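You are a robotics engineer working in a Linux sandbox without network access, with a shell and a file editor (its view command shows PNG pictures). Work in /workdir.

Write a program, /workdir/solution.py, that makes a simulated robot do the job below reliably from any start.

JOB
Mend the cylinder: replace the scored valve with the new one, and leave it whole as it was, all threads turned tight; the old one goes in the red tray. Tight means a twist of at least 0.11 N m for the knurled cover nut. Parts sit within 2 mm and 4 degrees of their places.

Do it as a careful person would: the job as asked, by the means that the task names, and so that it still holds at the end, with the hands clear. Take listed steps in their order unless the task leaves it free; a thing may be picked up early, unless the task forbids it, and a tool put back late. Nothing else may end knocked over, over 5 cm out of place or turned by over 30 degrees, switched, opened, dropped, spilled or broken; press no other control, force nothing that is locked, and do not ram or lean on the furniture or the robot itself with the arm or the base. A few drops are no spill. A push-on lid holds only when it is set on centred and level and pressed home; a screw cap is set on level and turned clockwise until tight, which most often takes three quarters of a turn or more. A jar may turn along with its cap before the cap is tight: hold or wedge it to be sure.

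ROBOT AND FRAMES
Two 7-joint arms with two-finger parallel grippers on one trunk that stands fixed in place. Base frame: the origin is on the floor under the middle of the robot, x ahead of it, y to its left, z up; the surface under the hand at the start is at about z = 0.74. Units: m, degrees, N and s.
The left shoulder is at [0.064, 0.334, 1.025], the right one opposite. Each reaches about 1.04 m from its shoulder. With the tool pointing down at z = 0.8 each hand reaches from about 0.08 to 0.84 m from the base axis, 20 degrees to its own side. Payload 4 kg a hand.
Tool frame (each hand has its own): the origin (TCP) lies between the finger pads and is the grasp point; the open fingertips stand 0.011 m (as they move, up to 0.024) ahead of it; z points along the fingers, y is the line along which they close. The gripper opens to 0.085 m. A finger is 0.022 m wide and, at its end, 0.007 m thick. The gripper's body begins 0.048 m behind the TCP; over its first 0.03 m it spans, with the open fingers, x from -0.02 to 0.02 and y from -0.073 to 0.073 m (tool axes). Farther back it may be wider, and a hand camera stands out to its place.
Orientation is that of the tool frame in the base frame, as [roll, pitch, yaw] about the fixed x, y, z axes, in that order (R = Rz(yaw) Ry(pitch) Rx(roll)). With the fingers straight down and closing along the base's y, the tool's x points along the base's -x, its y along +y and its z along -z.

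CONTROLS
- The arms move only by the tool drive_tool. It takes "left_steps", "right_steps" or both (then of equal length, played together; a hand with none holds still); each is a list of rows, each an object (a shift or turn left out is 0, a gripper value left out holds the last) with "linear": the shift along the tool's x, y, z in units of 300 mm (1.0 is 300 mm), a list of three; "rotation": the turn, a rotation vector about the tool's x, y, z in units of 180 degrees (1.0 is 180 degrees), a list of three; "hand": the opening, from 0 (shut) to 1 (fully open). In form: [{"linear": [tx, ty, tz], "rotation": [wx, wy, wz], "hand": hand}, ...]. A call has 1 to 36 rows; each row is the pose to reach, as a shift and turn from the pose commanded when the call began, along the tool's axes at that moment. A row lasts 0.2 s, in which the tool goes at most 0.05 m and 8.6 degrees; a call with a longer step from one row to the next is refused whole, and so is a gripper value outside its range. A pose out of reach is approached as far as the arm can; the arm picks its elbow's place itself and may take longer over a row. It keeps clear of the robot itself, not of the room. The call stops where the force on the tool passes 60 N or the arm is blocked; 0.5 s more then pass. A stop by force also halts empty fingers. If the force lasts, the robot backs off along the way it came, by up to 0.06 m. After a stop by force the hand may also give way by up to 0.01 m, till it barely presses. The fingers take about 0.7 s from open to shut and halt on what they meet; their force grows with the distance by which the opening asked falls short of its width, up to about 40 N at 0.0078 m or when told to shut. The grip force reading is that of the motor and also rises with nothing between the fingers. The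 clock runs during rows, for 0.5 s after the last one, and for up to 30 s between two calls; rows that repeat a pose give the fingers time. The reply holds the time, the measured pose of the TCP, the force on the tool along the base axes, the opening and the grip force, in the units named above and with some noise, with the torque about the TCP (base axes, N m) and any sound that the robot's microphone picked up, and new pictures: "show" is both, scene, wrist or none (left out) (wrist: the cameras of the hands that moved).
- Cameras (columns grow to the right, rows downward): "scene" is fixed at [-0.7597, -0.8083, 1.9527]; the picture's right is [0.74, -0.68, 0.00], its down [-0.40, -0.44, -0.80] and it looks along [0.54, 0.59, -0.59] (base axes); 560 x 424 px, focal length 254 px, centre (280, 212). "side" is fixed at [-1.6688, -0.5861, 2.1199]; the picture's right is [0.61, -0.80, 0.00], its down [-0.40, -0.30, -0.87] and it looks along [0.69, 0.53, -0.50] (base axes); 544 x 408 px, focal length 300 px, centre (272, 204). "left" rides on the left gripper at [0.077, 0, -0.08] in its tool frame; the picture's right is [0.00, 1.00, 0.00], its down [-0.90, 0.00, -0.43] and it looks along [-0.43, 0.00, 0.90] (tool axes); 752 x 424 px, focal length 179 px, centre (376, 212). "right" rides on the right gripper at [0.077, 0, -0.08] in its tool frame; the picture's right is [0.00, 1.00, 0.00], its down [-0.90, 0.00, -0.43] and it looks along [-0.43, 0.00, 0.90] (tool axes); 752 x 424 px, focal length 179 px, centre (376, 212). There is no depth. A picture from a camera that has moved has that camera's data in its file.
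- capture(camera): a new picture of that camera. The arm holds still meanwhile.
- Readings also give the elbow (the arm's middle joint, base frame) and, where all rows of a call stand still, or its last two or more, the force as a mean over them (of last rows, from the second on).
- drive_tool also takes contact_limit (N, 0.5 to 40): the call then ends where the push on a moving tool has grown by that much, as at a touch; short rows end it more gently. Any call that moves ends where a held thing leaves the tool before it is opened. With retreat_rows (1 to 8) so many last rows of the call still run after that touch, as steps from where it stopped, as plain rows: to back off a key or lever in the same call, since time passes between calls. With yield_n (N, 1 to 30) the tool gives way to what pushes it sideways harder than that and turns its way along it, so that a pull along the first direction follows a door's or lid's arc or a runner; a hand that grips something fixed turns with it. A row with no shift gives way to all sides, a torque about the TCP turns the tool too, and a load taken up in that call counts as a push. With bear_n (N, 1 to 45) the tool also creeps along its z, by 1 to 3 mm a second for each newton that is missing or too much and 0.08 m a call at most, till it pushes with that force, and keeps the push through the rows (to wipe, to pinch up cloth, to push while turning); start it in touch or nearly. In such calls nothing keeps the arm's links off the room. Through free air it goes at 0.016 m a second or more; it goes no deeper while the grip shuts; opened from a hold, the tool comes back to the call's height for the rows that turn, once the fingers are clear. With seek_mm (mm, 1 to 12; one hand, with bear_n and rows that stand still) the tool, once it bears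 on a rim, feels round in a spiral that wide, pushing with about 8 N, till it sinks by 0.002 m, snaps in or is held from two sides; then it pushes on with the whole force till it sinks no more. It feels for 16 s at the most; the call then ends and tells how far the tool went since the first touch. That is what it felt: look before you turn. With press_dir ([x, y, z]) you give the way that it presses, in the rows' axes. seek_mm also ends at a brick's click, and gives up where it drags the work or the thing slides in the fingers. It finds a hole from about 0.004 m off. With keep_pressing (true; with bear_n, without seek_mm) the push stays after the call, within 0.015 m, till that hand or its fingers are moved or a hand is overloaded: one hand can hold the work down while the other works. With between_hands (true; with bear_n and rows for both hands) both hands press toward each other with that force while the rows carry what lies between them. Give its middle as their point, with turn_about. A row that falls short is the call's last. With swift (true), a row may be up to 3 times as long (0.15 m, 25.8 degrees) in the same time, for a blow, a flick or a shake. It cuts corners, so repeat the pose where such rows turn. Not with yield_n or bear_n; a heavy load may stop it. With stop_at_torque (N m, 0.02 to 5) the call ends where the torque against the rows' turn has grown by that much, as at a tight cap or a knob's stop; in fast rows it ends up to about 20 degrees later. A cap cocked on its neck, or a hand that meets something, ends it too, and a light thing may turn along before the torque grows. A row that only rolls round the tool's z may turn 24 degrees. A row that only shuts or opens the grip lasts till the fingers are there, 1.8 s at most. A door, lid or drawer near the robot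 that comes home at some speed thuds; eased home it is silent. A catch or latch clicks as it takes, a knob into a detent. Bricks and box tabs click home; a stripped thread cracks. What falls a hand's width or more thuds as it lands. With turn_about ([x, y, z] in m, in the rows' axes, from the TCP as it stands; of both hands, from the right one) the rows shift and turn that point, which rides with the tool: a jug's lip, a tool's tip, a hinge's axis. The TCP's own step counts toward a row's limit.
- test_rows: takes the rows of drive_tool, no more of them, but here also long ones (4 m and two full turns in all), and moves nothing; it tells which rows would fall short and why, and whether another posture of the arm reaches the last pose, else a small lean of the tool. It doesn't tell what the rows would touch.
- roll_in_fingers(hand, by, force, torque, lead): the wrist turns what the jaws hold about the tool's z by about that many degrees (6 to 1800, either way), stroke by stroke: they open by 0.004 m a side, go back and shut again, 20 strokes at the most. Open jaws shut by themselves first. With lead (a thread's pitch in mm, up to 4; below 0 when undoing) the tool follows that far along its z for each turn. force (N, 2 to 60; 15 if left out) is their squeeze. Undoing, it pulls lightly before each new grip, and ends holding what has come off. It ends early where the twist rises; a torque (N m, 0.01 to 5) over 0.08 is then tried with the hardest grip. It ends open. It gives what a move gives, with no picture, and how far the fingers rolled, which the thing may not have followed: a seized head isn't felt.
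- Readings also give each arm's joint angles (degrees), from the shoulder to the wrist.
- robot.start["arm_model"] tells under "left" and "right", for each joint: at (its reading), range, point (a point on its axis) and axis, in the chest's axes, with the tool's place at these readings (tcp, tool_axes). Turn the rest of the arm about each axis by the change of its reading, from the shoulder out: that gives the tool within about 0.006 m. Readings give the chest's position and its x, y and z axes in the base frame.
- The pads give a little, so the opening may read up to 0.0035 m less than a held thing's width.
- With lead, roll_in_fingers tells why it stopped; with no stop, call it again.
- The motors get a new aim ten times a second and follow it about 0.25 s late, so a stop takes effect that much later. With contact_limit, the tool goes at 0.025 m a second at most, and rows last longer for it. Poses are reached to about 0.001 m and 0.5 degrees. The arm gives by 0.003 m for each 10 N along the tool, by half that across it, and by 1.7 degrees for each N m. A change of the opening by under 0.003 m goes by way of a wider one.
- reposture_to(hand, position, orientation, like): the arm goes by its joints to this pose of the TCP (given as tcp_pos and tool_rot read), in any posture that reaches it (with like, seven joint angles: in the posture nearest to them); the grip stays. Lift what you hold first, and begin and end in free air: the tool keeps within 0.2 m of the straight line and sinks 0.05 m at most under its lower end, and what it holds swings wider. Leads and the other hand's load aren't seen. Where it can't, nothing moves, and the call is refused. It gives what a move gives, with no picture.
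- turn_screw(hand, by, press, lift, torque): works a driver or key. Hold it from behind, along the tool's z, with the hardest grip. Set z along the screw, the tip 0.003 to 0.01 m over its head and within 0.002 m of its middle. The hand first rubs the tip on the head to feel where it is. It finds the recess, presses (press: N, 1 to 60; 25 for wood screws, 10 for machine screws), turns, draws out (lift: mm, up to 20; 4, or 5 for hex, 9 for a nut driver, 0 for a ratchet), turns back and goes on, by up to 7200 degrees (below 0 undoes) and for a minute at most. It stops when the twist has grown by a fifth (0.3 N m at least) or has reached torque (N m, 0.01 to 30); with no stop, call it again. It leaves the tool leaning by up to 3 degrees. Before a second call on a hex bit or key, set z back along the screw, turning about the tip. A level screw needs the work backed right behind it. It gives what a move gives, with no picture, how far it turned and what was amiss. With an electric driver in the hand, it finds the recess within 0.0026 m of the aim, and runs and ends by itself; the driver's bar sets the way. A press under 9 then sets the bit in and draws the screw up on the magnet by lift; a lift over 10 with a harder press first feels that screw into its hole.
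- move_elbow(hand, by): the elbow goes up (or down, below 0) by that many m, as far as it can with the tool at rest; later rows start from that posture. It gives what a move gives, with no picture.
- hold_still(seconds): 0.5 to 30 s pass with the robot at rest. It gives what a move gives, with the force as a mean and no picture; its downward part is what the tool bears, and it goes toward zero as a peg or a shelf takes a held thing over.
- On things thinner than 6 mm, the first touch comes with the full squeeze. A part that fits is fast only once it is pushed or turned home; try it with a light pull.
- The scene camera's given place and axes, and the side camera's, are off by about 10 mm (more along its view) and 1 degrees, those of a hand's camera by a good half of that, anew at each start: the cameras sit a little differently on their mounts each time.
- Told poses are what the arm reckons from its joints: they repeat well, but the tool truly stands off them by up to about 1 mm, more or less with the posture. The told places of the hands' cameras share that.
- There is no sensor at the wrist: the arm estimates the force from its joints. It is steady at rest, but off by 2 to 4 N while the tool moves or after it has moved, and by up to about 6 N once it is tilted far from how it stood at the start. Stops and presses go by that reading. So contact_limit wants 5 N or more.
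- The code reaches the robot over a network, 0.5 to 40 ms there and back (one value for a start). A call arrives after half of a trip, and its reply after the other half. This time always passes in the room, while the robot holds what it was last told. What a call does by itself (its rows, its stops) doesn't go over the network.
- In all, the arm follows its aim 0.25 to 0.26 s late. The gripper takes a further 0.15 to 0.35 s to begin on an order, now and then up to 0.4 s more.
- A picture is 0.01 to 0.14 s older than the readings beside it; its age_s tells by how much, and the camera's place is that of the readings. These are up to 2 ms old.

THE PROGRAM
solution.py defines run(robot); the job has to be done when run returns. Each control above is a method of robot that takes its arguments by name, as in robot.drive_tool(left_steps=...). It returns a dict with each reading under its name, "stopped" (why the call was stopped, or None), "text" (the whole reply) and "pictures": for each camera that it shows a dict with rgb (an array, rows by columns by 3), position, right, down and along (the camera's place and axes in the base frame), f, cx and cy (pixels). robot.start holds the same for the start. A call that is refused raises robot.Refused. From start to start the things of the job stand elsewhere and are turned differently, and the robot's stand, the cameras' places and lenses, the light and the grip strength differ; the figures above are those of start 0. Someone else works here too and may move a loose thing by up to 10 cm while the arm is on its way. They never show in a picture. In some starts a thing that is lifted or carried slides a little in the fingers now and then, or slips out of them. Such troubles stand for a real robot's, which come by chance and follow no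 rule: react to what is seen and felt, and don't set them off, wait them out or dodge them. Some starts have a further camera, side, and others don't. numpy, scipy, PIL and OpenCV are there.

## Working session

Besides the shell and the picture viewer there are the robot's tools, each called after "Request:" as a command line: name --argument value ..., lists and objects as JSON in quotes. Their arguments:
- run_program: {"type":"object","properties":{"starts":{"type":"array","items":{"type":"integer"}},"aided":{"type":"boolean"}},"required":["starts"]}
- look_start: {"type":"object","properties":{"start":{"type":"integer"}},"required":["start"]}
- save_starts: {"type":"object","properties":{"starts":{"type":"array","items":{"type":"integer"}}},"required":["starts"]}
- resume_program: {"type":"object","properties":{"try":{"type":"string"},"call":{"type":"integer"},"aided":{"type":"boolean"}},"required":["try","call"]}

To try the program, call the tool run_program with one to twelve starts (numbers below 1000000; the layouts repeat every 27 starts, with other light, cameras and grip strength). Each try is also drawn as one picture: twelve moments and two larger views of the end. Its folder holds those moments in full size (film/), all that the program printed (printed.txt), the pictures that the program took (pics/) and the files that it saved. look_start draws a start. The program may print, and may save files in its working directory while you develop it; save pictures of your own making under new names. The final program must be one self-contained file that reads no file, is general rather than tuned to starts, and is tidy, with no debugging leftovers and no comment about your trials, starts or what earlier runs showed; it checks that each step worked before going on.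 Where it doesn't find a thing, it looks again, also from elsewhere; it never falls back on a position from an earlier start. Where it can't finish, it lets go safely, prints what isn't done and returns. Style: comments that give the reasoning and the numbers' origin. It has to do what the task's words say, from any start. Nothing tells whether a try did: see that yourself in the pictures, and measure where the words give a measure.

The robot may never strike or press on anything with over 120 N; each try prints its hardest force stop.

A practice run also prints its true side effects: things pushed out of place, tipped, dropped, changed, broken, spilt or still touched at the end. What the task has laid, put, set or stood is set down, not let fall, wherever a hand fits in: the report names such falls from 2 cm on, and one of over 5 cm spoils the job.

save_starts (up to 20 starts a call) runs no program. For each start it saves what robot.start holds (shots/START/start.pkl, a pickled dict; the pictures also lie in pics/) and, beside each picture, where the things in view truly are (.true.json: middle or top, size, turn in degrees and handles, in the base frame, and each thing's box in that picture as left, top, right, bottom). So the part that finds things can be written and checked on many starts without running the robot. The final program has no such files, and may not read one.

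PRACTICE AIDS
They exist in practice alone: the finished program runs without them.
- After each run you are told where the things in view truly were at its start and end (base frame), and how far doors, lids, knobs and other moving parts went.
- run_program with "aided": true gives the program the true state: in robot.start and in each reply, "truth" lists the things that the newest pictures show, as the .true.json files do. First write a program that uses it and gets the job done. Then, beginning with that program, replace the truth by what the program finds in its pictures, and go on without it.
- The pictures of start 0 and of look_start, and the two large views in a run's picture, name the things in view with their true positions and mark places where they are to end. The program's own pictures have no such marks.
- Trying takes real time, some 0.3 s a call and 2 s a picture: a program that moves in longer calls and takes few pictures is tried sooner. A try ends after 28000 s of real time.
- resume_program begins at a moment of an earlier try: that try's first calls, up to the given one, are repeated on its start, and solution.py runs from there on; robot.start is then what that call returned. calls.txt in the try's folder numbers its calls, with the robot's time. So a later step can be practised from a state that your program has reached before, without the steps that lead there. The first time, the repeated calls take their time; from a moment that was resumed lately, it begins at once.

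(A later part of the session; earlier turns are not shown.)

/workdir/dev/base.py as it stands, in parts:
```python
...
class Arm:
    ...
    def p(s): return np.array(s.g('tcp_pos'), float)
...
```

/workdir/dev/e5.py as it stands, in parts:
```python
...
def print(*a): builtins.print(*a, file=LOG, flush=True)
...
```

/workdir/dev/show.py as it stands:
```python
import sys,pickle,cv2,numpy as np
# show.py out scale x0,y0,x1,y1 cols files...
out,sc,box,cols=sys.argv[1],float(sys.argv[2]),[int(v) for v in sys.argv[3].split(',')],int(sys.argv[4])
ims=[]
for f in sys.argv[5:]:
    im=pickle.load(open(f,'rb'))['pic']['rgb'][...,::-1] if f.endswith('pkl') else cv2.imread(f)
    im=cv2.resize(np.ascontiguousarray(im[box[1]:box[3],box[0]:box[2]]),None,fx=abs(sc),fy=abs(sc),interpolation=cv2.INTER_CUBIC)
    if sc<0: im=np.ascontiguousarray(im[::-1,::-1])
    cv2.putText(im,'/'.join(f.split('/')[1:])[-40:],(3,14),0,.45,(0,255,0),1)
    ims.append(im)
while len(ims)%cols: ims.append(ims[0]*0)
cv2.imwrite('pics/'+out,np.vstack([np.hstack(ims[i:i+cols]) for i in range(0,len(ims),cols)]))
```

View /workdir/start0/pics/000_right.png

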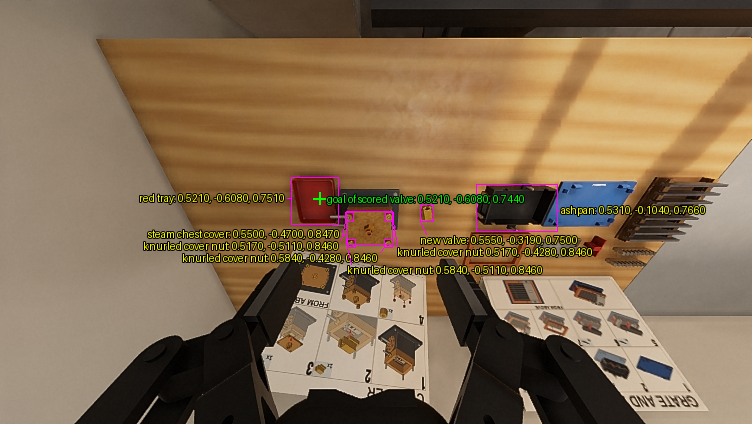

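```bash
cd /workdir && sed -n '276,310p' runs/011_start8/log.txt | cut -c1-260; echo; for s in 2 3 4 6 10 11 16; do echo == $s; grep -cE "^fw.*torque grew" runs/011_start$s/log.txt; grep -E "snap (most|tight)|twist at the wrist" runs/011_start$s/log.txt | sed -e "s/ j \[[^]]*\]//" | cut -c1-120; done
```

```text
  N snap most2 1282.2 nut [0.684, -0.428, 0.849] 33.0 0 rel [-1.5 -2.8 16.8] 11 w 0.0252 0.0 None None
roll_in_fingers t 1312.0 [0.6836, -0.4274, 0.8647] [-179.7, -1.1, 19.3] F [0.3, -0.8, -5.1] M [-0.08, -0.07, 0.06] w 0.0241 0.0 j [-31.2, 66.6, -66.3, 56.8, 57.3, 83.7, 0.2] stop: the twist at the wrist rose to the torque asked for
   >> ['fingers rolled: 353.0', 'strokes: 4']
  N snap tight2 1313.1 nut [0.684, -0.428, 0.848] 41.0 0 rel [-0.3  1.1 42.1] -158 w 0.0241 0.1 None None
elbow 1315.8 [0.3851, -0.545, 1.1829] [0.376, -0.4151, 1.29] t 1318.8 [0.6834, -0.4276, 0.8969] [179.1, -0.8, 90.3] F [0.6, 0.0, -3.4] M [-0.32, 0.13, 0.01] w 0.0241 0.0 j [-14.1, 51.1, -11.3, 55.1, 8.2, 73.6, 95.0] stop: None
  err [-0.3 -1.  -0.1]
  err [ 0.3 -0.4 -0.1]
  N snap get3 1324.6 nut [0.48, -0.371, 0.746] -158.0 0 rel [-1.4  0.3 44.2] -68 w 0.04 0.1 None None
  err [ 0.2  0.5 -0.1]
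  err [0.3 0.4 0.1]
  N snap got3 1330.9 nut [0.48, -0.371, 0.746] -158.0 0 rel [ 0.2  0.4 19.5] -68 w 0.0148 43.7 None None
  N up 1333.0 nut [0.479, -0.372, 0.877] -158.0 0 rel [ 0.1  0.3 19.6] -68 w 0.0148 43.4 None None
  N over 1335.3 nut [0.615, -0.512, 0.879] -158.0 0 rel [-0.  -0.4 19.4] -68 w 0.0148 44.0 None None
  err [-1.4  0.6  1.4]
  err [ 0.4 -1.  -0.5]
  N there 1338.7 nut [0.616, -0.511, 0.873] -158.0 1 rel [ 0.3 -0.4 19.1] -68 w 0.0148 43.2 None None
  N snap hover3 1338.7 nut [0.616, -0.511, 0.873] -158.0 1 rel [ 0.3 -0.4 19.1] -68 w 0.0148 43.2 None None
  err [0.2 0.6 0.4]
  err [-0.3 -0.2 -0.6]
  N snap low3 1342.3 nut [0.617, -0.511, 0.863] -158.0 1 rel [-0.  -0.3 19.5] -68 w 0.0148 44.0 None None
bear t 1344.5 [0.6169, -0.5113, 0.8714] [179.5, 0.0, 90.0] F [-4.2, 1.7, 4.7] M [-0.3, -0.16, 0.24] w 0.0148 44.1 j [-23.8, 46.4, -11.0, 70.1, 8.7, 63.9, 102.4] stop: None
  N snap on3 1344.5 nut [0.617, -0.511, 0.852] -158.0 0 rel [ 0.3 -0.1 19.4] -68 w 0.0148 44.1 None None
fw t 1350.2 [0.6175, -0.5105, 0.8706] [180.0, 0.5, -149.7] F [-3.4, 2.2, 4.5] M [-0.13, -0.21, 0.18] w 0.0148 44.1 j [9.5, 57.4, 62.7, 71.8, -50.3, 78.5, -99.6] stop: None
fw t 1362.2 [0.616, -0.5112, 0.8648] [180.0, 0.3, -150.1] F [-5.0, 0.4, -2.4] M [-0.2, 0.43, 0.08] w 0.0148 13.8 j [10.0, 58.5, 64.3, 72.2, -51.8, 78.8, -99.1] stop: None
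fw t 1373.3 [0.6165, -0.511, 0.8639] [-180.0, 0.3, -150.2] F [-4.9, -2.4, -2.8] M [-0.09, 0.08, -0.04] w 0.0148 14.0 j [10.0, 58.6, 64.3, 72.2, -51.9, 78.8, -99.2] stop: None
fw t 1385.1 [0.6158, -0.5114, 0.8642] [179.9, 0.2, -150.0] F [-3.9, -2.0, -4.8] M [-0.06, -0.06, 0.03] w 0.0148 13.6 j [8.4, 56.4, 59.1, 72.2, -47.6, 76.2, -101.2] stop: None
fw t 1393.2 [0.6168, -0.5109, 0.8644] [179.8, -0.2, 77.9] F [-0.2, -0.7, -3.0] M [-0.33, 0.07, -0.1] w 0.0155 17.0 j [-41.4, 57.0, -52.9, 69.3, 44.1, 73.4, 68.3] stop: stopped in row 2 (right hand): the torque grew by the amount asked; the commanded pose is no
fw t 1401.5 [0.6166, -0.5104, 0.8643] [179.7, -0.2, 143.7] F [0.3, 2.1, -2.3] M [-0.6, 0.15, 0.05] w 0.0148 15.0 j [-45.0, 63.6, -67.8, 68.8, 56.7, 81.0, 127.9] stop: stopped in row 4 (right hand): the torque grew by the amount asked; the commanded pose is now
fw t 1408.4 [0.6163, -0.5097, 0.8645] [179.6, -0.9, 120.7] F [-1.2, 0.5, -4.0] M [-0.1, -0.15, -0.06] w 0.0148 15.1 j [-43.3, 60.0, -59.6, 68.6, 49.1, 76.9, 108.7] stop: stopped in row 5 (right hand): the torque grew by the amount asked; the commanded pose is 
fw t 1416.0 [0.6167, -0.5107, 0.8642] [179.4, -0.2, 162.8] F [0.5, -0.9, -3.7] M [-0.33, -0.08, -0.02] w 0.0152 15.6 j [-46.9, 72.9, -85.8, 68.6, 72.0, 92.2, 141.4] stop: stopped in row 2 (right hand): the torque grew by the amount asked; the commanded pose is
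  N snap most3 1419.5 nut [0.617, -0.511, 0.849] -168.0 0 rel [-0.3 -1.8 14.9] 172 w 0.0252 0.0 None None
roll_in_fingers t 1434.8 [0.6172, -0.511, 0.8645] [179.5, 0.0, 161.4] F [-0.2, -0.3, -4.3] M [-0.3, -0.06, -0.1] w 0.0241 0.1 j [-45.6, 82.9, -104.1, 68.7, 88.0, 105.3, 137.1] stop: the twist at the wrist rose to the torque asked for
   >> ['fingers rolled: 60.0', 'strokes: 2']
  N snap tight3 1435.9 nut [0.617, -0.511, 0.849] 133.0 0 rel [-0.  -0.7 41. ] 152 w 0.0241 0.0 None None
  err [ 0.1  0.3 -0.3]

== 2
0
  N snap most0 821.2 nut [0.517, -0.428, 0.847] -172.0 0 rel [ 0.7  0.9 17.1] -82 w 0.0253 0.1 None None
roll_in_fingers t 854.0 [0.5162, -0.4277, 0.8641] [-179.6, 0.1, -66.4] F [-0.2, 0.6, -2.8] M [-0.14, -0.06, -0.31] w 0.0
  N snap tight0 855.1 nut [0.517, -0.428, 0.846] -179.0 0 rel [ 0.5  0.2 44.3] 67 w 0.024 0.0 None None
  N snap most1 963.3 nut [0.584, -0.511, 0.847] -172.0 0 rel [-1.1  0.7 16.5] -82 w 0.0256 0.2 None None
roll_in_fingers t 1010.7 [0.5836, -0.5106, 0.8638] [179.9, 0.0, -21.4] F [-0.4, 0.4, -1.5] M [-0.09, -0.11, -0.12] w 0.0
  N snap tight1 1011.8 nut [0.584, -0.511, 0.846] -176.0 0 rel [ 0.8 -0.1 44.2] 25 w 0.024 0.0 None None
  N snap most2 1124.3 nut [0.584, -0.428, 0.847] -173.0 0 rel [ 1.1 -0.6 16.9] -83 w 0.0253 0.0 None None
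roll_in_fingers t 1162.5 [0.5833, -0.4275, 0.864] [-180.0, 0.1, -69.1] F [0.6, -0.9, -2.4] M [0.17, 0.03, -0.12] w 0.024
  N snap tight2 1163.5 nut [0.584, -0.428, 0.846] 178.0 0 rel [ 0.8 -0.5 43.9] 67 w 0.024 0.0 None None
  N snap most3 1273.0 nut [0.517, -0.511, 0.847] -172.0 0 rel [ 1.2  0.3 16.4] -82 w 0.0253 0.0 None None
roll_in_fingers t 1306.8 [0.5163, -0.5109, 0.864] [-180.0, 0.1, -64.6] F [-0.5, 0.6, -2.9] M [-0.2, -0.24, -0.25] w 0.02
  N snap tight3 1307.9 nut [0.517, -0.511, 0.846] -177.0 0 rel [ 0.1  0.  44.2] 68 w 0.024 0.0 None None
== 3
9
  N snap most0 816.9 nut [0.517, -0.428, 0.848] -173.0 0 rel [ 1.1 -0.4 21. ] -83 w 0.0253 0.1 None None
roll_in_fingers t 863.0 [0.5164, -0.4292, 0.8674] [179.9, 0.4, -127.0] F [-0.8, 0.5, -0.4] M [0.1, -0.17, -0.09] w 0.023
  N snap tight0 864.1 nut [0.517, -0.428, 0.846] -59.0 0 rel [-0.8  0.3 44.2] -112 w 0.0239 0.2 None None
  N snap most1 981.0 nut [0.584, -0.511, 0.848] -172.0 0 rel [ 2.4  0.  21.4] -82 w 0.0253 0.1 None None
roll_in_fingers t 1026.0 [0.584, -0.511, 0.8673] [179.9, -0.2, -119.6] F [-1.3, 0.2, -0.3] M [0.13, -0.19, 0.06] w 0.023
  N snap tight1 1027.2 nut [0.584, -0.511, 0.846] -52.0 0 rel [-0.4  0.1 43.7] -112 w 0.0239 0.1 None None
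  N snap most2 1130.2 nut [0.584, -0.428, 0.849] -112.0 0 rel [-0.5 -0.  15.1] -148 w 0.0249 0.1 None None
roll_in_fingers t 1157.0 [0.5838, -0.428, 0.8636] [-179.9, 0.2, 68.2] F [-0.7, 0.5, -0.4] M [-0.07, -0.1, 0.04] w 0.0236
  N snap tight2 1158.2 nut [0.584, -0.428, 0.848] 14.0 0 rel [ 0.   0.3 42.1] 126 w 0.0236 0.1 None None
  N snap most3 1270.9 nut [0.517, -0.511, 0.849] 60.0 0 rel [-1.9  0.9 18.5] 28 w 0.0253 0.1 None None
roll_in_fingers t 1348.7 [0.516, -0.5119, 0.8651] [-179.8, -1.1, 26.0] F [-1.2, 0.5, 0.0] M [-0.15, -0.23, 0.05] w 0.023
  N snap tight3 1349.8 nut [0.517, -0.511, 0.846] -176.0 0 rel [ 0.6 -0.1 44.3] -22 w 0.0232 0.0 None None
== 4
4
  N snap most0 805.6 nut [0.517, -0.428, 0.847] -133.0 0 rel [ 0.1  0.3 17.4] -83 w 0.0252 0.1 None None
roll_in_fingers t 837.3 [0.5168, -0.4282, 0.8641] [-179.9, -0.1, -65.7] F [1.2, 0.0, 0.3] M [0.22, 0.35, 0.02] w 0.0239 
  N snap tight0 838.5 nut [0.517, -0.428, 0.846] -177.0 0 rel [-0.2 -0.8 44.3] 69 w 0.0239 0.1 None None
  N snap most1 954.4 nut [0.584, -0.511, 0.848] -125.0 0 rel [ 0.6  1.2 20.9] -82 w 0.0252 0.0 None None
roll_in_fingers t 1000.2 [0.5838, -0.5109, 0.8668] [-179.6, 0.3, -118.7] F [-0.4, 0.6, 0.0] M [-0.05, 0.11, -0.11] w 0.0
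  N snap tight1 1001.3 nut [0.584, -0.511, 0.846] -51.0 0 rel [ 0.3 -0.1 44.2] -112 w 0.0239 0.0 None None
  N snap most2 1116.8 nut [0.584, -0.428, 0.847] -1.0 0 rel [-1.7  0.2 18.6] -37 w 0.0252 0.1 None None
roll_in_fingers t 1161.8 [0.5836, -0.4282, 0.8642] [180.0, 0.0, 68.4] F [1.3, -1.2, -0.7] M [0.41, 0.27, -0.12] w 0.0239
  N snap tight2 1162.9 nut [0.584, -0.428, 0.846] -176.0 0 rel [ 0.5  0.1 44.3] -64 w 0.0239 0.0 None None
  N snap most3 1296.5 nut [0.517, -0.511, 0.847] -109.0 0 rel [ 0.4  1.5 17.5] -82 w 0.0252 0.0 None None
roll_in_fingers t 1336.5 [0.5168, -0.5112, 0.8643] [-179.6, -0.2, -62.9] F [0.4, -0.3, -0.1] M [0.16, -0.02, -0.15] w 0.
  N snap tight3 1337.7 nut [0.517, -0.511, 0.846] -176.0 0 rel [ 0.  -0.4 44.3] 67 w 0.0239 0.1 None None
== 6
0
  N snap most0 847.2 nut [0.567, -0.428, 0.847] -172.0 0 rel [ 0.8  0.6 19.1] -82 w 0.0252 0.0 None None
roll_in_fingers t 878.8 [0.5666, -0.4281, 0.8644] [-179.8, 0.2, -62.8] F [-1.6, -0.9, 0.8] M [0.03, -0.35, -0.01] w 0.02
  N snap tight0 879.9 nut [0.567, -0.428, 0.846] -175.0 0 rel [-0.  -0.2 43.7] 68 w 0.0241 0.0 None None
  N snap most1 991.7 nut [0.634, -0.511, 0.847] 7.0 0 rel [ 0.6  0.3 19.8] 97 w 0.0252 0.0 None None
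roll_in_fingers t 1022.7 [0.6328, -0.5099, 0.8652] [-179.7, 0.2, -61.7] F [0.3, -1.2, 0.1] M [0.19, 0.05, -0.06] w 0.024
  N snap tight1 1023.8 nut [0.634, -0.511, 0.846] 6.0 0 rel [ 1.2 -0.3 44.3] -112 w 0.0241 0.1 None None
  N snap most2 1154.2 nut [0.634, -0.428, 0.847] -173.0 0 rel [-0.7 -1.3 19.3] -83 w 0.0252 0.1 None None
roll_in_fingers t 1186.4 [0.6336, -0.4285, 0.8647] [-179.8, 0.0, -63.5] F [0.8, 0.8, 0.4] M [-0.35, 0.15, -0.07] w 0.024
  N snap tight2 1187.5 nut [0.634, -0.428, 0.846] -176.0 0 rel [-0.1 -0.3 44. ] 68 w 0.0241 0.1 None None
  N snap most3 1293.8 nut [0.567, -0.511, 0.847] -172.0 0 rel [ 0.8  0.8 19.8] -82 w 0.0252 0.1 None None
roll_in_fingers t 1325.0 [0.5665, -0.5109, 0.8659] [-179.9, -0.1, -58.5] F [-1.2, 0.3, -1.0] M [-0.19, -0.23, -0.05] w 0
  N snap tight3 1326.2 nut [0.567, -0.511, 0.846] -171.0 0 rel [-0.2 -0.1 44. ] 68 w 0.0241 0.1 None None
== 10
0
  N snap most0 799.5 nut [0.517, -0.428, 0.847] -172.0 0 rel [ 0.2  0.8 17. ] -82 w 0.0251 0.0 None None
roll_in_fingers t 831.1 [0.5169, -0.4287, 0.8645] [-179.9, 0.2, -64.5] F [-0.3, 0.2, 0.4] M [0.02, 0.06, -0.21] w 0.0239
  N snap tight0 832.2 nut [0.517, -0.428, 0.846] -177.0 0 rel [-0.5 -1.1 44.2] 68 w 0.0239 0.0 None None
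  N snap most1 946.2 nut [0.584, -0.511, 0.847] -172.0 0 rel [ 0.2  1.9 16.7] -82 w 0.0251 0.1 None None
roll_in_fingers t 977.0 [0.5838, -0.5119, 0.8642] [-179.9, 0.3, -58.7] F [-1.1, -0.1, 0.6] M [0.13, -0.18, -0.23] w 0.02
  N snap tight1 978.2 nut [0.584, -0.511, 0.846] -172.0 0 rel [-0.7 -0.7 44.4] 67 w 0.0239 0.0 None None
  N snap most2 1089.1 nut [0.584, -0.428, 0.847] -172.0 0 rel [-0.2  2.1 16.7] -82 w 0.0251 0.0 None None
roll_in_fingers t 1127.3 [0.5836, -0.4286, 0.8647] [180.0, 0.2, -65.9] F [-0.9, 0.8, 0.7] M [-0.02, -0.07, -0.26] w 0.02
  N snap tight2 1128.4 nut [0.584, -0.428, 0.846] -178.0 0 rel [-0.1 -0.7 44.1] 68 w 0.0239 0.1 None None
  N snap most3 1234.5 nut [0.517, -0.511, 0.847] -172.0 0 rel [ 2.5  0.5 17. ] -82 w 0.0251 0.0 None None
roll_in_fingers t 1266.1 [0.5168, -0.5119, 0.8647] [-179.9, 0.0, -63.5] F [-0.6, 0.3, -0.2] M [0.07, -0.14, -0.22] w 0.0
  N snap tight3 1267.2 nut [0.517, -0.511, 0.846] -176.0 0 rel [-1.1 -0.5 44. ] 68 w 0.0239 0.0 None None
== 11
4
  N snap most0 822.2 nut [0.517, -0.428, 0.847] -159.0 0 rel [ 0.7  2.1 16.8] -128 w 0.0253 0.1 None None
roll_in_fingers t 871.9 [0.5172, -0.4282, 0.8644] [-179.9, -0.4, 26.1] F [0.7, 0.6, -0.9] M [-0.04, 0.0, -0.09] w 0.024 
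  N snap tight0 873.0 nut [0.517, -0.428, 0.846] -176.0 0 rel [-0.8  0.  43.9] -22 w 0.024 0.0 None None
  N snap most1 972.8 nut [0.584, -0.511, 0.848] 76.0 0 rel [-0.7  0.8 15.5] 52 w 0.0253 0.0 None None
roll_in_fingers t 1027.3 [0.5841, -0.5114, 0.864] [-179.7, 0.7, -15.6] F [-0.6, 1.9, -1.6] M [-0.14, -0.12, 0.09] w 0.02
  N snap tight1 1028.5 nut [0.584, -0.511, 0.846] -173.0 0 rel [ 0.6 -0.1 44.3] 23 w 0.024 0.0 None None
  N snap most2 1135.5 nut [0.584, -0.428, 0.847] -173.0 0 rel [ 1.6 -0.5 17.4] -83 w 0.0253 0.1 None None
roll_in_fingers t 1167.0 [0.5837, -0.428, 0.8641] [-179.9, 0.0, -67.1] F [-1.1, 3.7, -0.1] M [-0.44, -0.2, -0.05] w 0.02
  N snap tight2 1168.0 nut [0.584, -0.428, 0.846] -179.0 0 rel [ 0.1 -0.3 44.1] 68 w 0.024 0.1 None None
  N snap most3 1277.2 nut [0.517, -0.511, 0.847] -173.0 0 rel [ 1.2 -0.8 17.4] -83 w 0.0253 0.0 None None
roll_in_fingers t 1309.2 [0.5171, -0.5116, 0.8642] [-180.0, 0.2, -58.3] F [0.3, 2.6, -0.8] M [-0.35, 0.06, -0.08] w 0.02
  N snap tight3 1310.3 nut [0.517, -0.511, 0.846] -171.0 0 rel [-0.  -0.2 44.3] 67 w 0.024 0.0 None None
== 16
12
  N snap most0 807.7 nut [0.517, -0.428, 0.848] 143.0 0 rel [-0.7 -0.3 16.2] 97 w 0.0255 0.4 None None
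roll_in_fingers t 864.1 [0.5162, -0.429, 0.8646] [-179.9, -1.3, 69.3] F [-0.5, 2.1, 2.5] M [-0.43, -0.18, 0.02] w 0.024 
  N snap tight0 865.2 nut [0.517, -0.428, 0.846] -178.0 0 rel [-0.1  0.5 43.8] -67 w 0.024 0.1 None None
  N snap most1 987.3 nut [0.584, -0.511, 0.848] -52.0 0 rel [-1.5 -1.  17.9] -77 w 0.0255 0.1 None None
roll_in_fingers t 1064.9 [0.5835, -0.5114, 0.8647] [179.5, -0.8, 27.1] F [-0.8, 0.6, 2.1] M [-0.2, -0.25, -0.01] w 0.024
  N snap tight1 1066.1 nut [0.584, -0.511, 0.846] -174.0 0 rel [ 0.1 -0.2 44.1] -21 w 0.024 0.1 None None
  N snap most2 1182.5 nut [0.584, -0.428, 0.847] -52.0 0 rel [-0.7  0.1 18.9] -82 w 0.0255 0.0 None None
roll_in_fingers t 1215.8 [0.5834, -0.4283, 0.8645] [-179.4, -0.5, -67.9] F [-0.7, -1.1, 1.3] M [-0.03, -0.14, 0.1] w 0.0
  N snap tight2 1217.7 nut [0.584, -0.428, 0.846] -176.0 0 rel [-1.7 -0.1 44.5] 72 w 0.0245 0.0 None None
  N snap most3 1319.2 nut [0.517, -0.511, 0.849] -57.0 0 rel [-0.8  0.2 16.5] -89 w 0.0253 0.1 None None
roll_in_fingers t 1418.4 [0.5165, -0.5113, 0.8645] [-179.7, 0.0, -65.9] F [0.7, -1.5, 2.3] M [0.15, 0.0, 0.23] w 0.0232 
  N snap tight3 1419.5 nut [0.517, -0.511, 0.846] -177.0 0 rel [-0.  -0.4 44.1] 69 w 0.0232 0.0 None None
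```

```bash
cd /workdir && python3 -c "
import pickle,json
d=pickle.load(open('shots/0/start.pkl','rb'))
print(d['arm_model']['right'])
"; tail -45 runs/011_start8/calls.txt | cut -c1-200
```

```text
{'at': [17.0, 12.1, 46.55, 85.47, -8.77, 86.11, -150.39], 'range': [[-175.0, 175.0], [-126.0, 126.0], [-175.0, 175.0], [2.0, 145.0], [-175.0, 175.0], [-117.0, 117.0], [-175.0, 175.0]], 'point': [[0.06, -0.33, -0.1284], [0.0616, -0.3351, 0.0], [0.1056, -0.3283, 0.2057], [0.1509, -0.3099, 0.4104], [0.3349, -0.4068, 0.3956], [0.427, -0.4587, 0.3886], [0.4273, -0.4586, 0.2211]], 'axis': [[0.0, 0.0, 1.0], [-0.2924, 0.9563, 0.0], [-0.2005, -0.0613, -0.9778], [0.4777, 0.8652, -0.1522], [-0.8685, 0.4912, 0.0665], [0.4923, 0.8704, -0.0001], [-0.0011, 0.0008, 1.0]], 'slides': [False, False, False, False, False, False, False], 'tcp': [0.4274, -0.4588, 0.0791], 'tool_axes': [[-1.0, -0.002, -0.0011], [-0.002, 1.0, -0.0008], [0.0011, -0.0008, -1.0]]}
589 1342.3 s drive_tool
590 1342.4 s capture
591 1344.5 s drive_tool
592 1344.6 s capture
593 1350.2 s drive_tool
594 1351.7 s drive_tool
595 1352.5 s drive_tool
596 1356.4 s drive_tool
597 1357.5 s drive_tool
598 1362.2 s drive_tool
599 1364.2 s drive_tool
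600 1368.2 s drive_tool
601 1369.4 s drive_tool
602 1373.3 s drive_tool
603 1375.9 s drive_tool
604 1379.8 s drive_tool
605 1381.2 s drive_tool
606 1385.1 s drive_tool
607 1387.1 s drive_tool
608 1391.1 s drive_tool
609 1392.2 s drive_tool
610 1393.2 s drive_tool
611 1394.3 s drive_tool
612 1398.5 s drive_tool
613 1399.8 s drive_tool
614 1401.5 s drive_tool
615 1402.7 s drive_tool
616 1405.2 s drive_tool
617 1406.3 s drive_tool
618 1408.4 s drive_tool
619 1409.5 s drive_tool
620 1412.7 s drive_tool
621 1414.0 s drive_tool
622 1416.0 s drive_tool
623 1417.4 s drive_tool
624 1419.5 s drive_tool
625 1419.5 s capture
626 1434.8 s roll_in_fingers
627 1435.9 s drive_tool
628 1435.9 s capture
629 1436.7 s drive_tool
630 1439.5 s drive_tool
631 1441.1 s drive_tool
632 1442.2 s drive_tool
633 1442.3 s capture
```

```bash
cd /workdir && python3 dev/show.py a.png 0.5 0,0,752,424 5 $(for i in $(seq 0 29); do echo shots/$i/pics/*right.png; done) && python3 dev/show.py b.png 0.84 0,0,752,424 3 runs/011_start*/00[3]_survey2.pkl
```

```text
(no output)
```

View /workdir/pics/a.png

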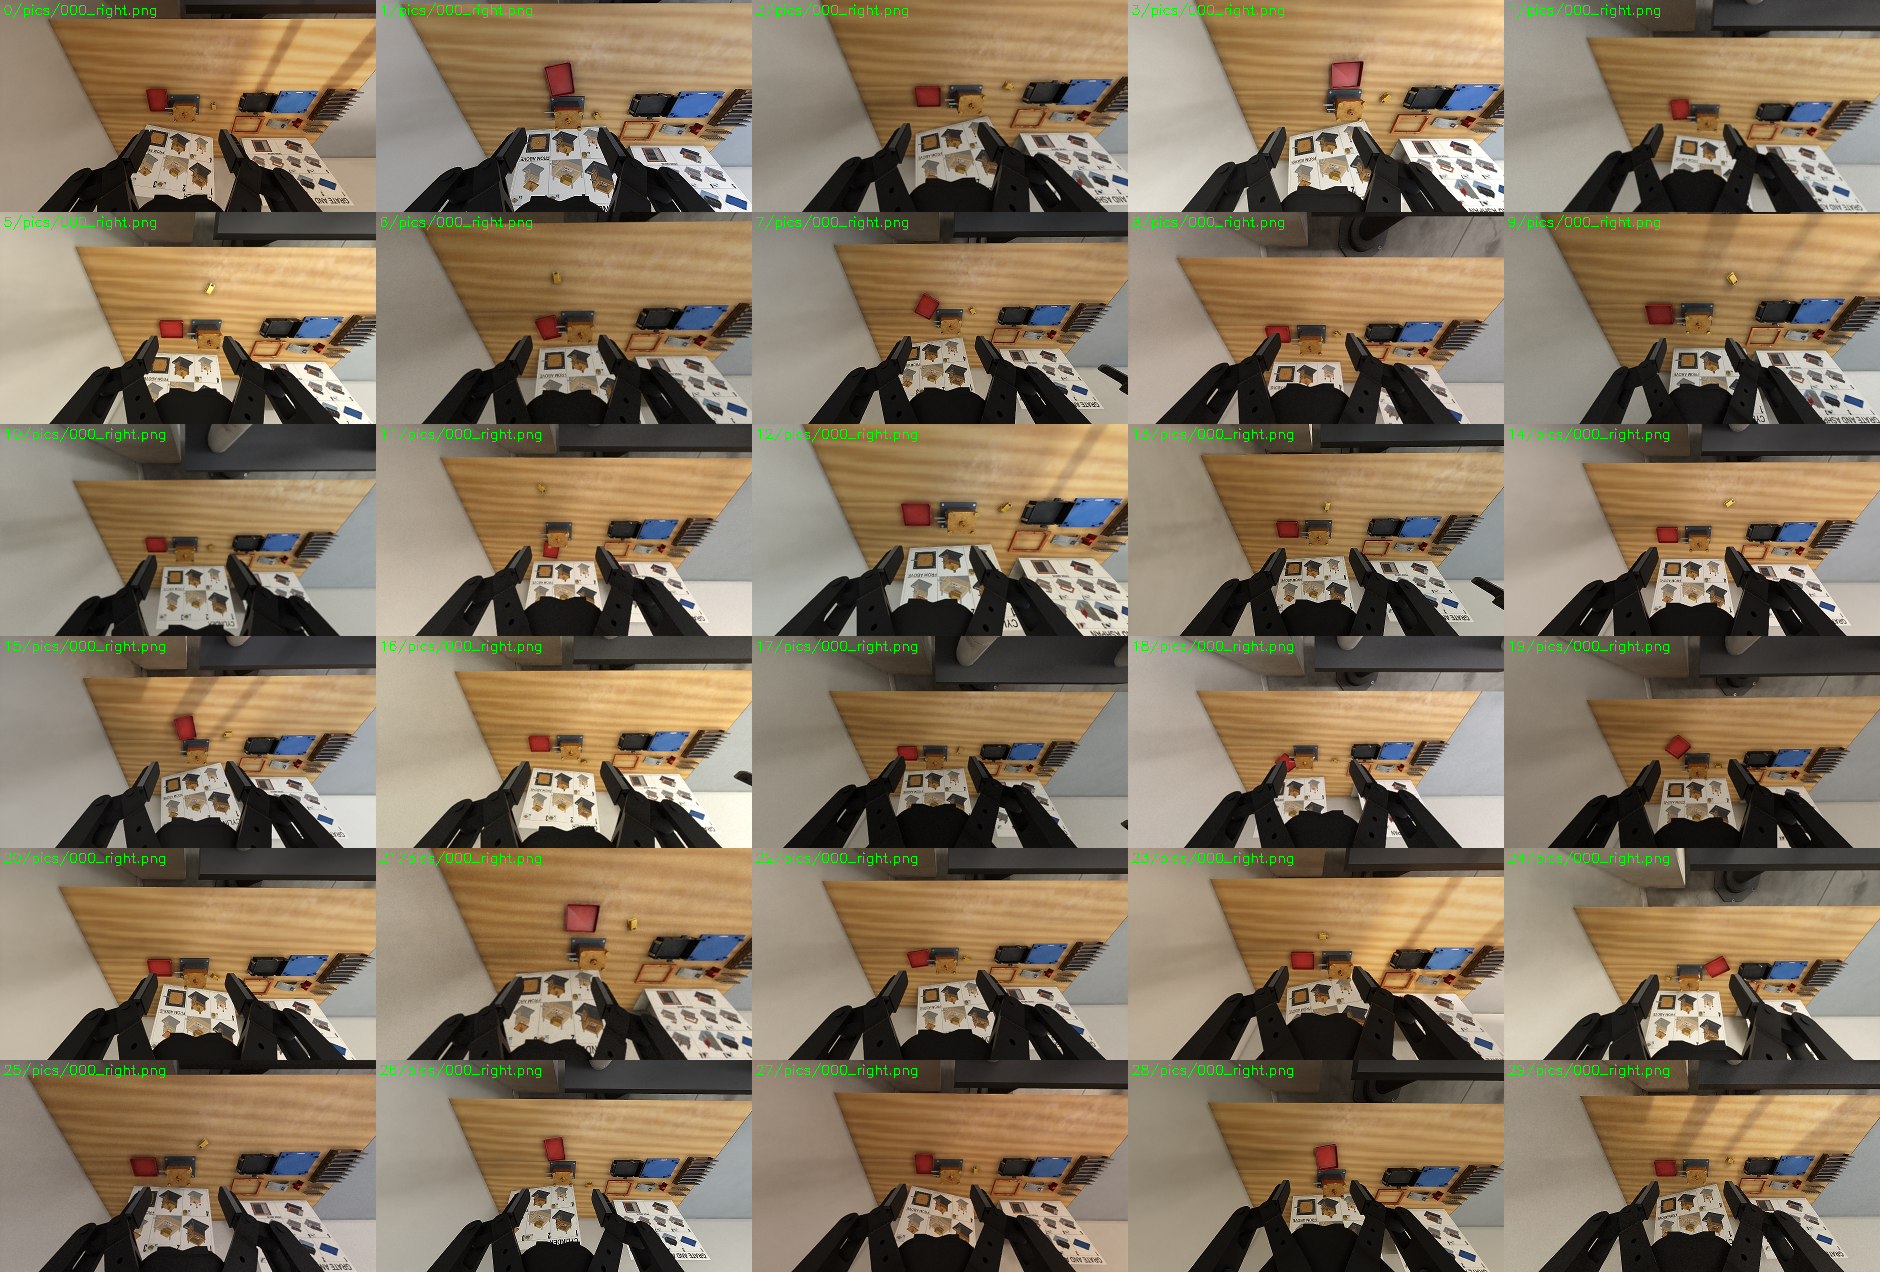

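View /workdir/pics/b.png

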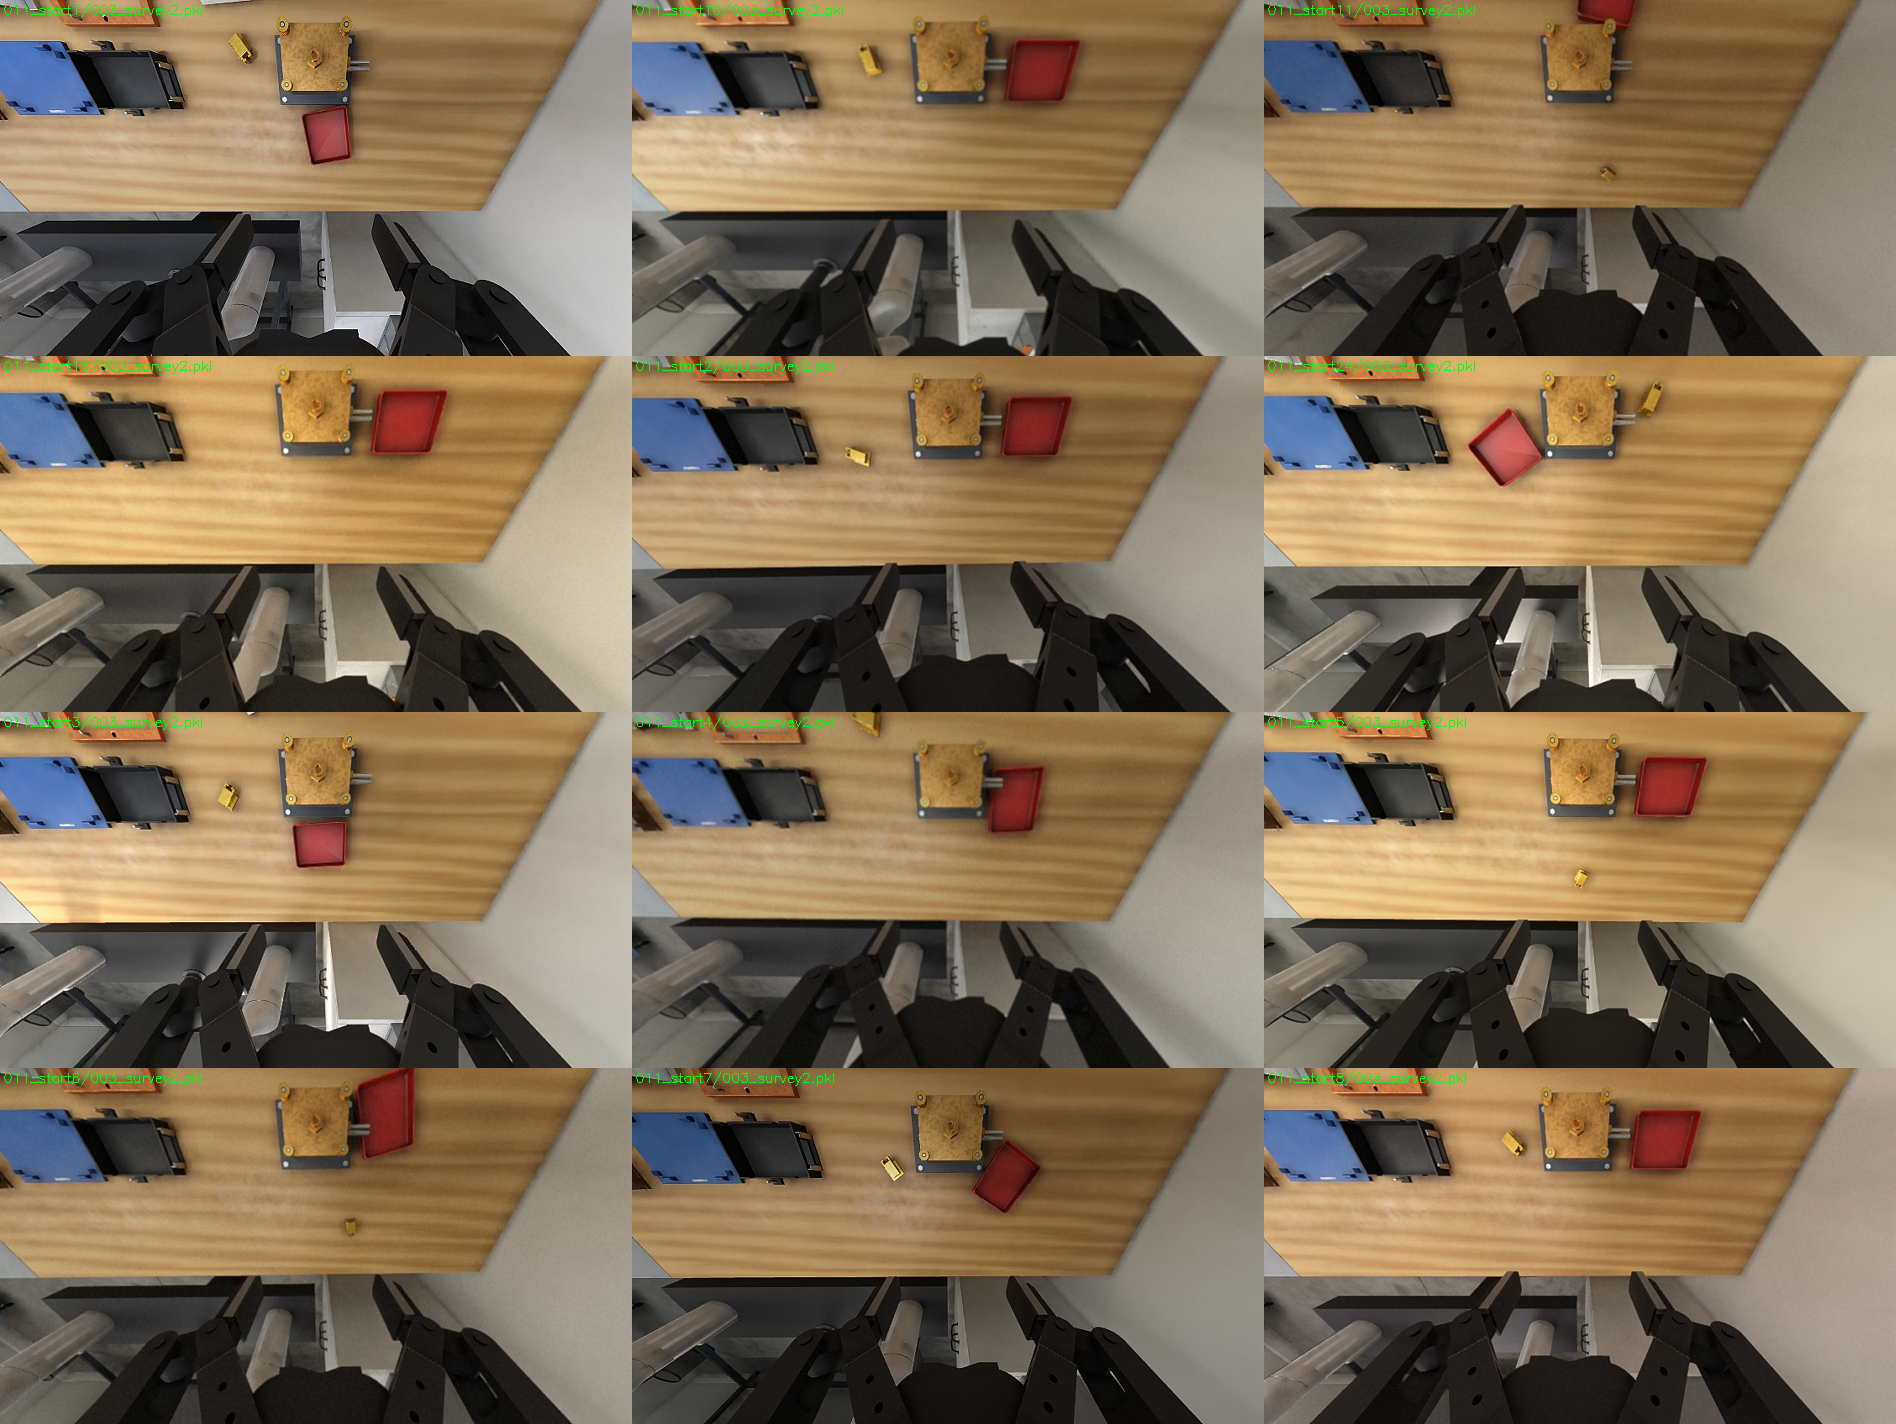

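```bash
cd /workdir && F=""; for s in 4 11 16 3; do for n in cal3 get0 hover0 tight0 new1 new3; do F="$F $(ls runs/011_start$s/*_$n.pkl)"; done; done; python3 dev/show.py a.png 1.2 246,60,506,360 6 $F;  F=""; for s in 4 11 16 3; do for n in in0 empty new6 cov6 cov8 new0; do F="$F $(ls runs/011_start$s/*_$n.pkl)"; done; done; python3 dev/show.py b.png 1.2 246,60,506,360 6 $F
python3 - <<'E'
import pickle,numpy as np
from scipy.spatial.transform import Rotation as Rot
for s in range(0,40,2):
    d=pickle.load(open(f'/workdir/shots/{s}/start.pkl','rb')); p=d['pictures']['right']
    R=Rot.from_euler('xyz',d['right_tool_rot'],degrees=True).as_matrix()
    print(s,((p['position']-np.array(d['right_tcp_pos']))@R*1000).round(1),(np.array(p['along'])@R).round(3),(np.array(p['right'])@R).round(3),round(p['f'],1),p['cx'],p['cy'],p['rgb'].shape,d['right_tcp_pos'],d['right_tool_rot'],d['left_tcp_pos'])
E
```

```text
0 [ 76.6   0.6 -79.3] [-0.43  -0.001  0.903] [0.002 1.    0.001] 178.6 376.0 212.0 (424, 752, 3) [0.4276, -0.4587, 1.104] [-180.0, 0.1, -179.9] [0.4576, -0.0525, 1.1457]
2 [ 76.8   0.6 -79.5] [-0.431 -0.     0.902] [-0.  1. -0.] 178.6 376.0 212.0 (424, 752, 3) [0.4757, -0.5873, 1.0735] [-180.0, 0.0, -179.9] [0.4584, -0.0251, 1.1448]
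4 [ 77.5   0.6 -79.6] [-0.429  0.001  0.904] [ 0.001  1.    -0.001] 178.6 376.0 212.0 (424, 752, 3) [0.376, -0.5387, 1.0914] [-180.0, 0.0, -180.0] [0.4518, -0.0838, 1.0713]
6 [ 77.4   0.2 -79.8] [-0.432 -0.001  0.902] [-0.  1.  0.] 178.6 376.0 212.0 (424, 752, 3) [0.4689, -0.5301, 1.0381] [-180.0, 0.0, -180.0] [0.4588, -0.0287, 1.1451]
8 [ 77.4   0.3 -79.7] [-0.431 -0.001  0.902] [-0.002  1.    -0.   ] 178.6 376.0 212.0 (424, 752, 3) [0.4369, -0.4492, 1.0578] [179.9, 0.0, -179.9] [0.4597, -0.0224, 1.1454]
10 [ 76.4   0.2 -79.5] [-0.43   0.     0.903] [0.001 1.    0.   ] 178.6 376.0 212.0 (424, 752, 3) [0.308, -0.4479, 1.1276] [180.0, 0.0, -180.0] [0.4581, -0.0351, 1.1452]
12 [ 76.9   0.5 -79.5] [-0.43  -0.     0.903] [0.001 1.    0.001] 178.6 376.0 212.0 (424, 752, 3) [0.5134, -0.5497, 1.0472] [180.0, 0.0, -179.9] [0.4597, -0.0233, 1.1444]
14 [ 77.6   0.7 -79.5] [-0.432 -0.     0.902] [0.    1.    0.001] 178.6 376.0 212.0 (424, 752, 3) [0.3709, -0.506, 1.129] [180.0, 0.0, 180.0] [0.3713, -0.0603, 1.1452]
16 [ 77.4  -0.  -79.5] [-0.431 -0.003  0.902] [-0.     1.     0.003] 178.6 376.0 212.0 (424, 752, 3) [0.3777, -0.5003, 1.1429] [-180.0, 0.0, -180.0] [0.454, -0.0725, 1.0788]
18 [ 76.6   0.9 -79.5] [-0.43   0.001  0.903] [ 0.001  1.    -0.001] 178.6 376.0 212.0 (424, 752, 3) [0.3695, -0.4575, 1.1452] [180.0, 0.0, 180.0] [0.4595, -0.0049, 1.1447]
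20 [ 76.9   0.3 -80.1] [-0.43  -0.001  0.903] [-0.001  1.     0.001] 178.6 376.0 212.0 (424, 752, 3) [0.3558, -0.4987, 1.0616] [-179.9, 0.2, -180.0] [0.3694, -0.0716, 1.1458]
22 [ 77.8   0.2 -79.5] [-0.43   0.002  0.903] [ 0.002  1.    -0.001] 178.6 376.0 212.0 (424, 752, 3) [0.3816, -0.4978, 1.1204] [-180.0, 0.0, -180.0] [0.4596, -0.0169, 1.1454]
24 [ 77.4   0.2 -79.4] [-0.43  -0.001  0.903] [-0.001  1.     0.001] 178.6 376.0 212.0 (424, 752, 3) [0.3928, -0.453, 1.1047] [179.9, 0.0, -179.8] [0.4581, -0.0386, 1.1453]
26 [ 77.7  -0.3 -79.6] [-0.431 -0.     0.902] [-0.  1. -0.] 178.6 376.0 212.0 (424, 752, 3) [0.385, -0.4684, 1.1368] [-180.0, 0.0, -179.9] [0.4601, -0.0188, 1.145]
28 [ 76.7   0.7 -79.5] [-0.431  0.001  0.902] [ 0.001  1.    -0.001] 178.6 376.0 212.0 (424, 752, 3) [0.3984, -0.5972, 1.0682] [180.0, 0.0, -180.0] [0.459, -0.0164, 1.1453]
30 [ 77.1   0.1 -79.6] [-0.429 -0.001  0.903] [0.001 1.    0.001] 178.6 376.0 212.0 (424, 752, 3) [0.4915, -0.5252, 1.0581] [-180.0, 0.1, 179.9] [0.5382, -0.0773, 1.0567]
32 [ 76.4  -0.2 -79.5] [-0.43  -0.001  0.903] [-0.     1.     0.001] 178.6 376.0 212.0 (424, 752, 3) [0.4205, -0.4656, 1.0826] [179.9, 0.2, 179.9] [0.4598, -0.0085, 1.1451]
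34 [ 77.2  -0.5 -79.6] [-0.43  -0.     0.903] [0. 1. 0.] 178.6 376.0 212.0 (424, 752, 3) [0.406, -0.477, 1.0893] [179.9, 0.0, 180.0] [0.4541, -0.0722, 1.0582]
36 [ 77.2  -0.7 -79.4] [-0.432 -0.001  0.902] [-0.002  1.     0.001] 178.6 376.0 212.0 (424, 752, 3) [0.5032, -0.5707, 1.0589] [180.0, 0.0, 179.9] [0.3695, -0.0718, 1.1452]
38 [ 77.5  -0.  -79.4] [-0.43   0.     0.903] [0.001 1.    0.   ] 178.6 376.0 212.0 (424, 752, 3) [0.4001, -0.4826, 1.0974] [-180.0, 0.0, 180.0] [0.4597, -0.0218, 1.1452]
```

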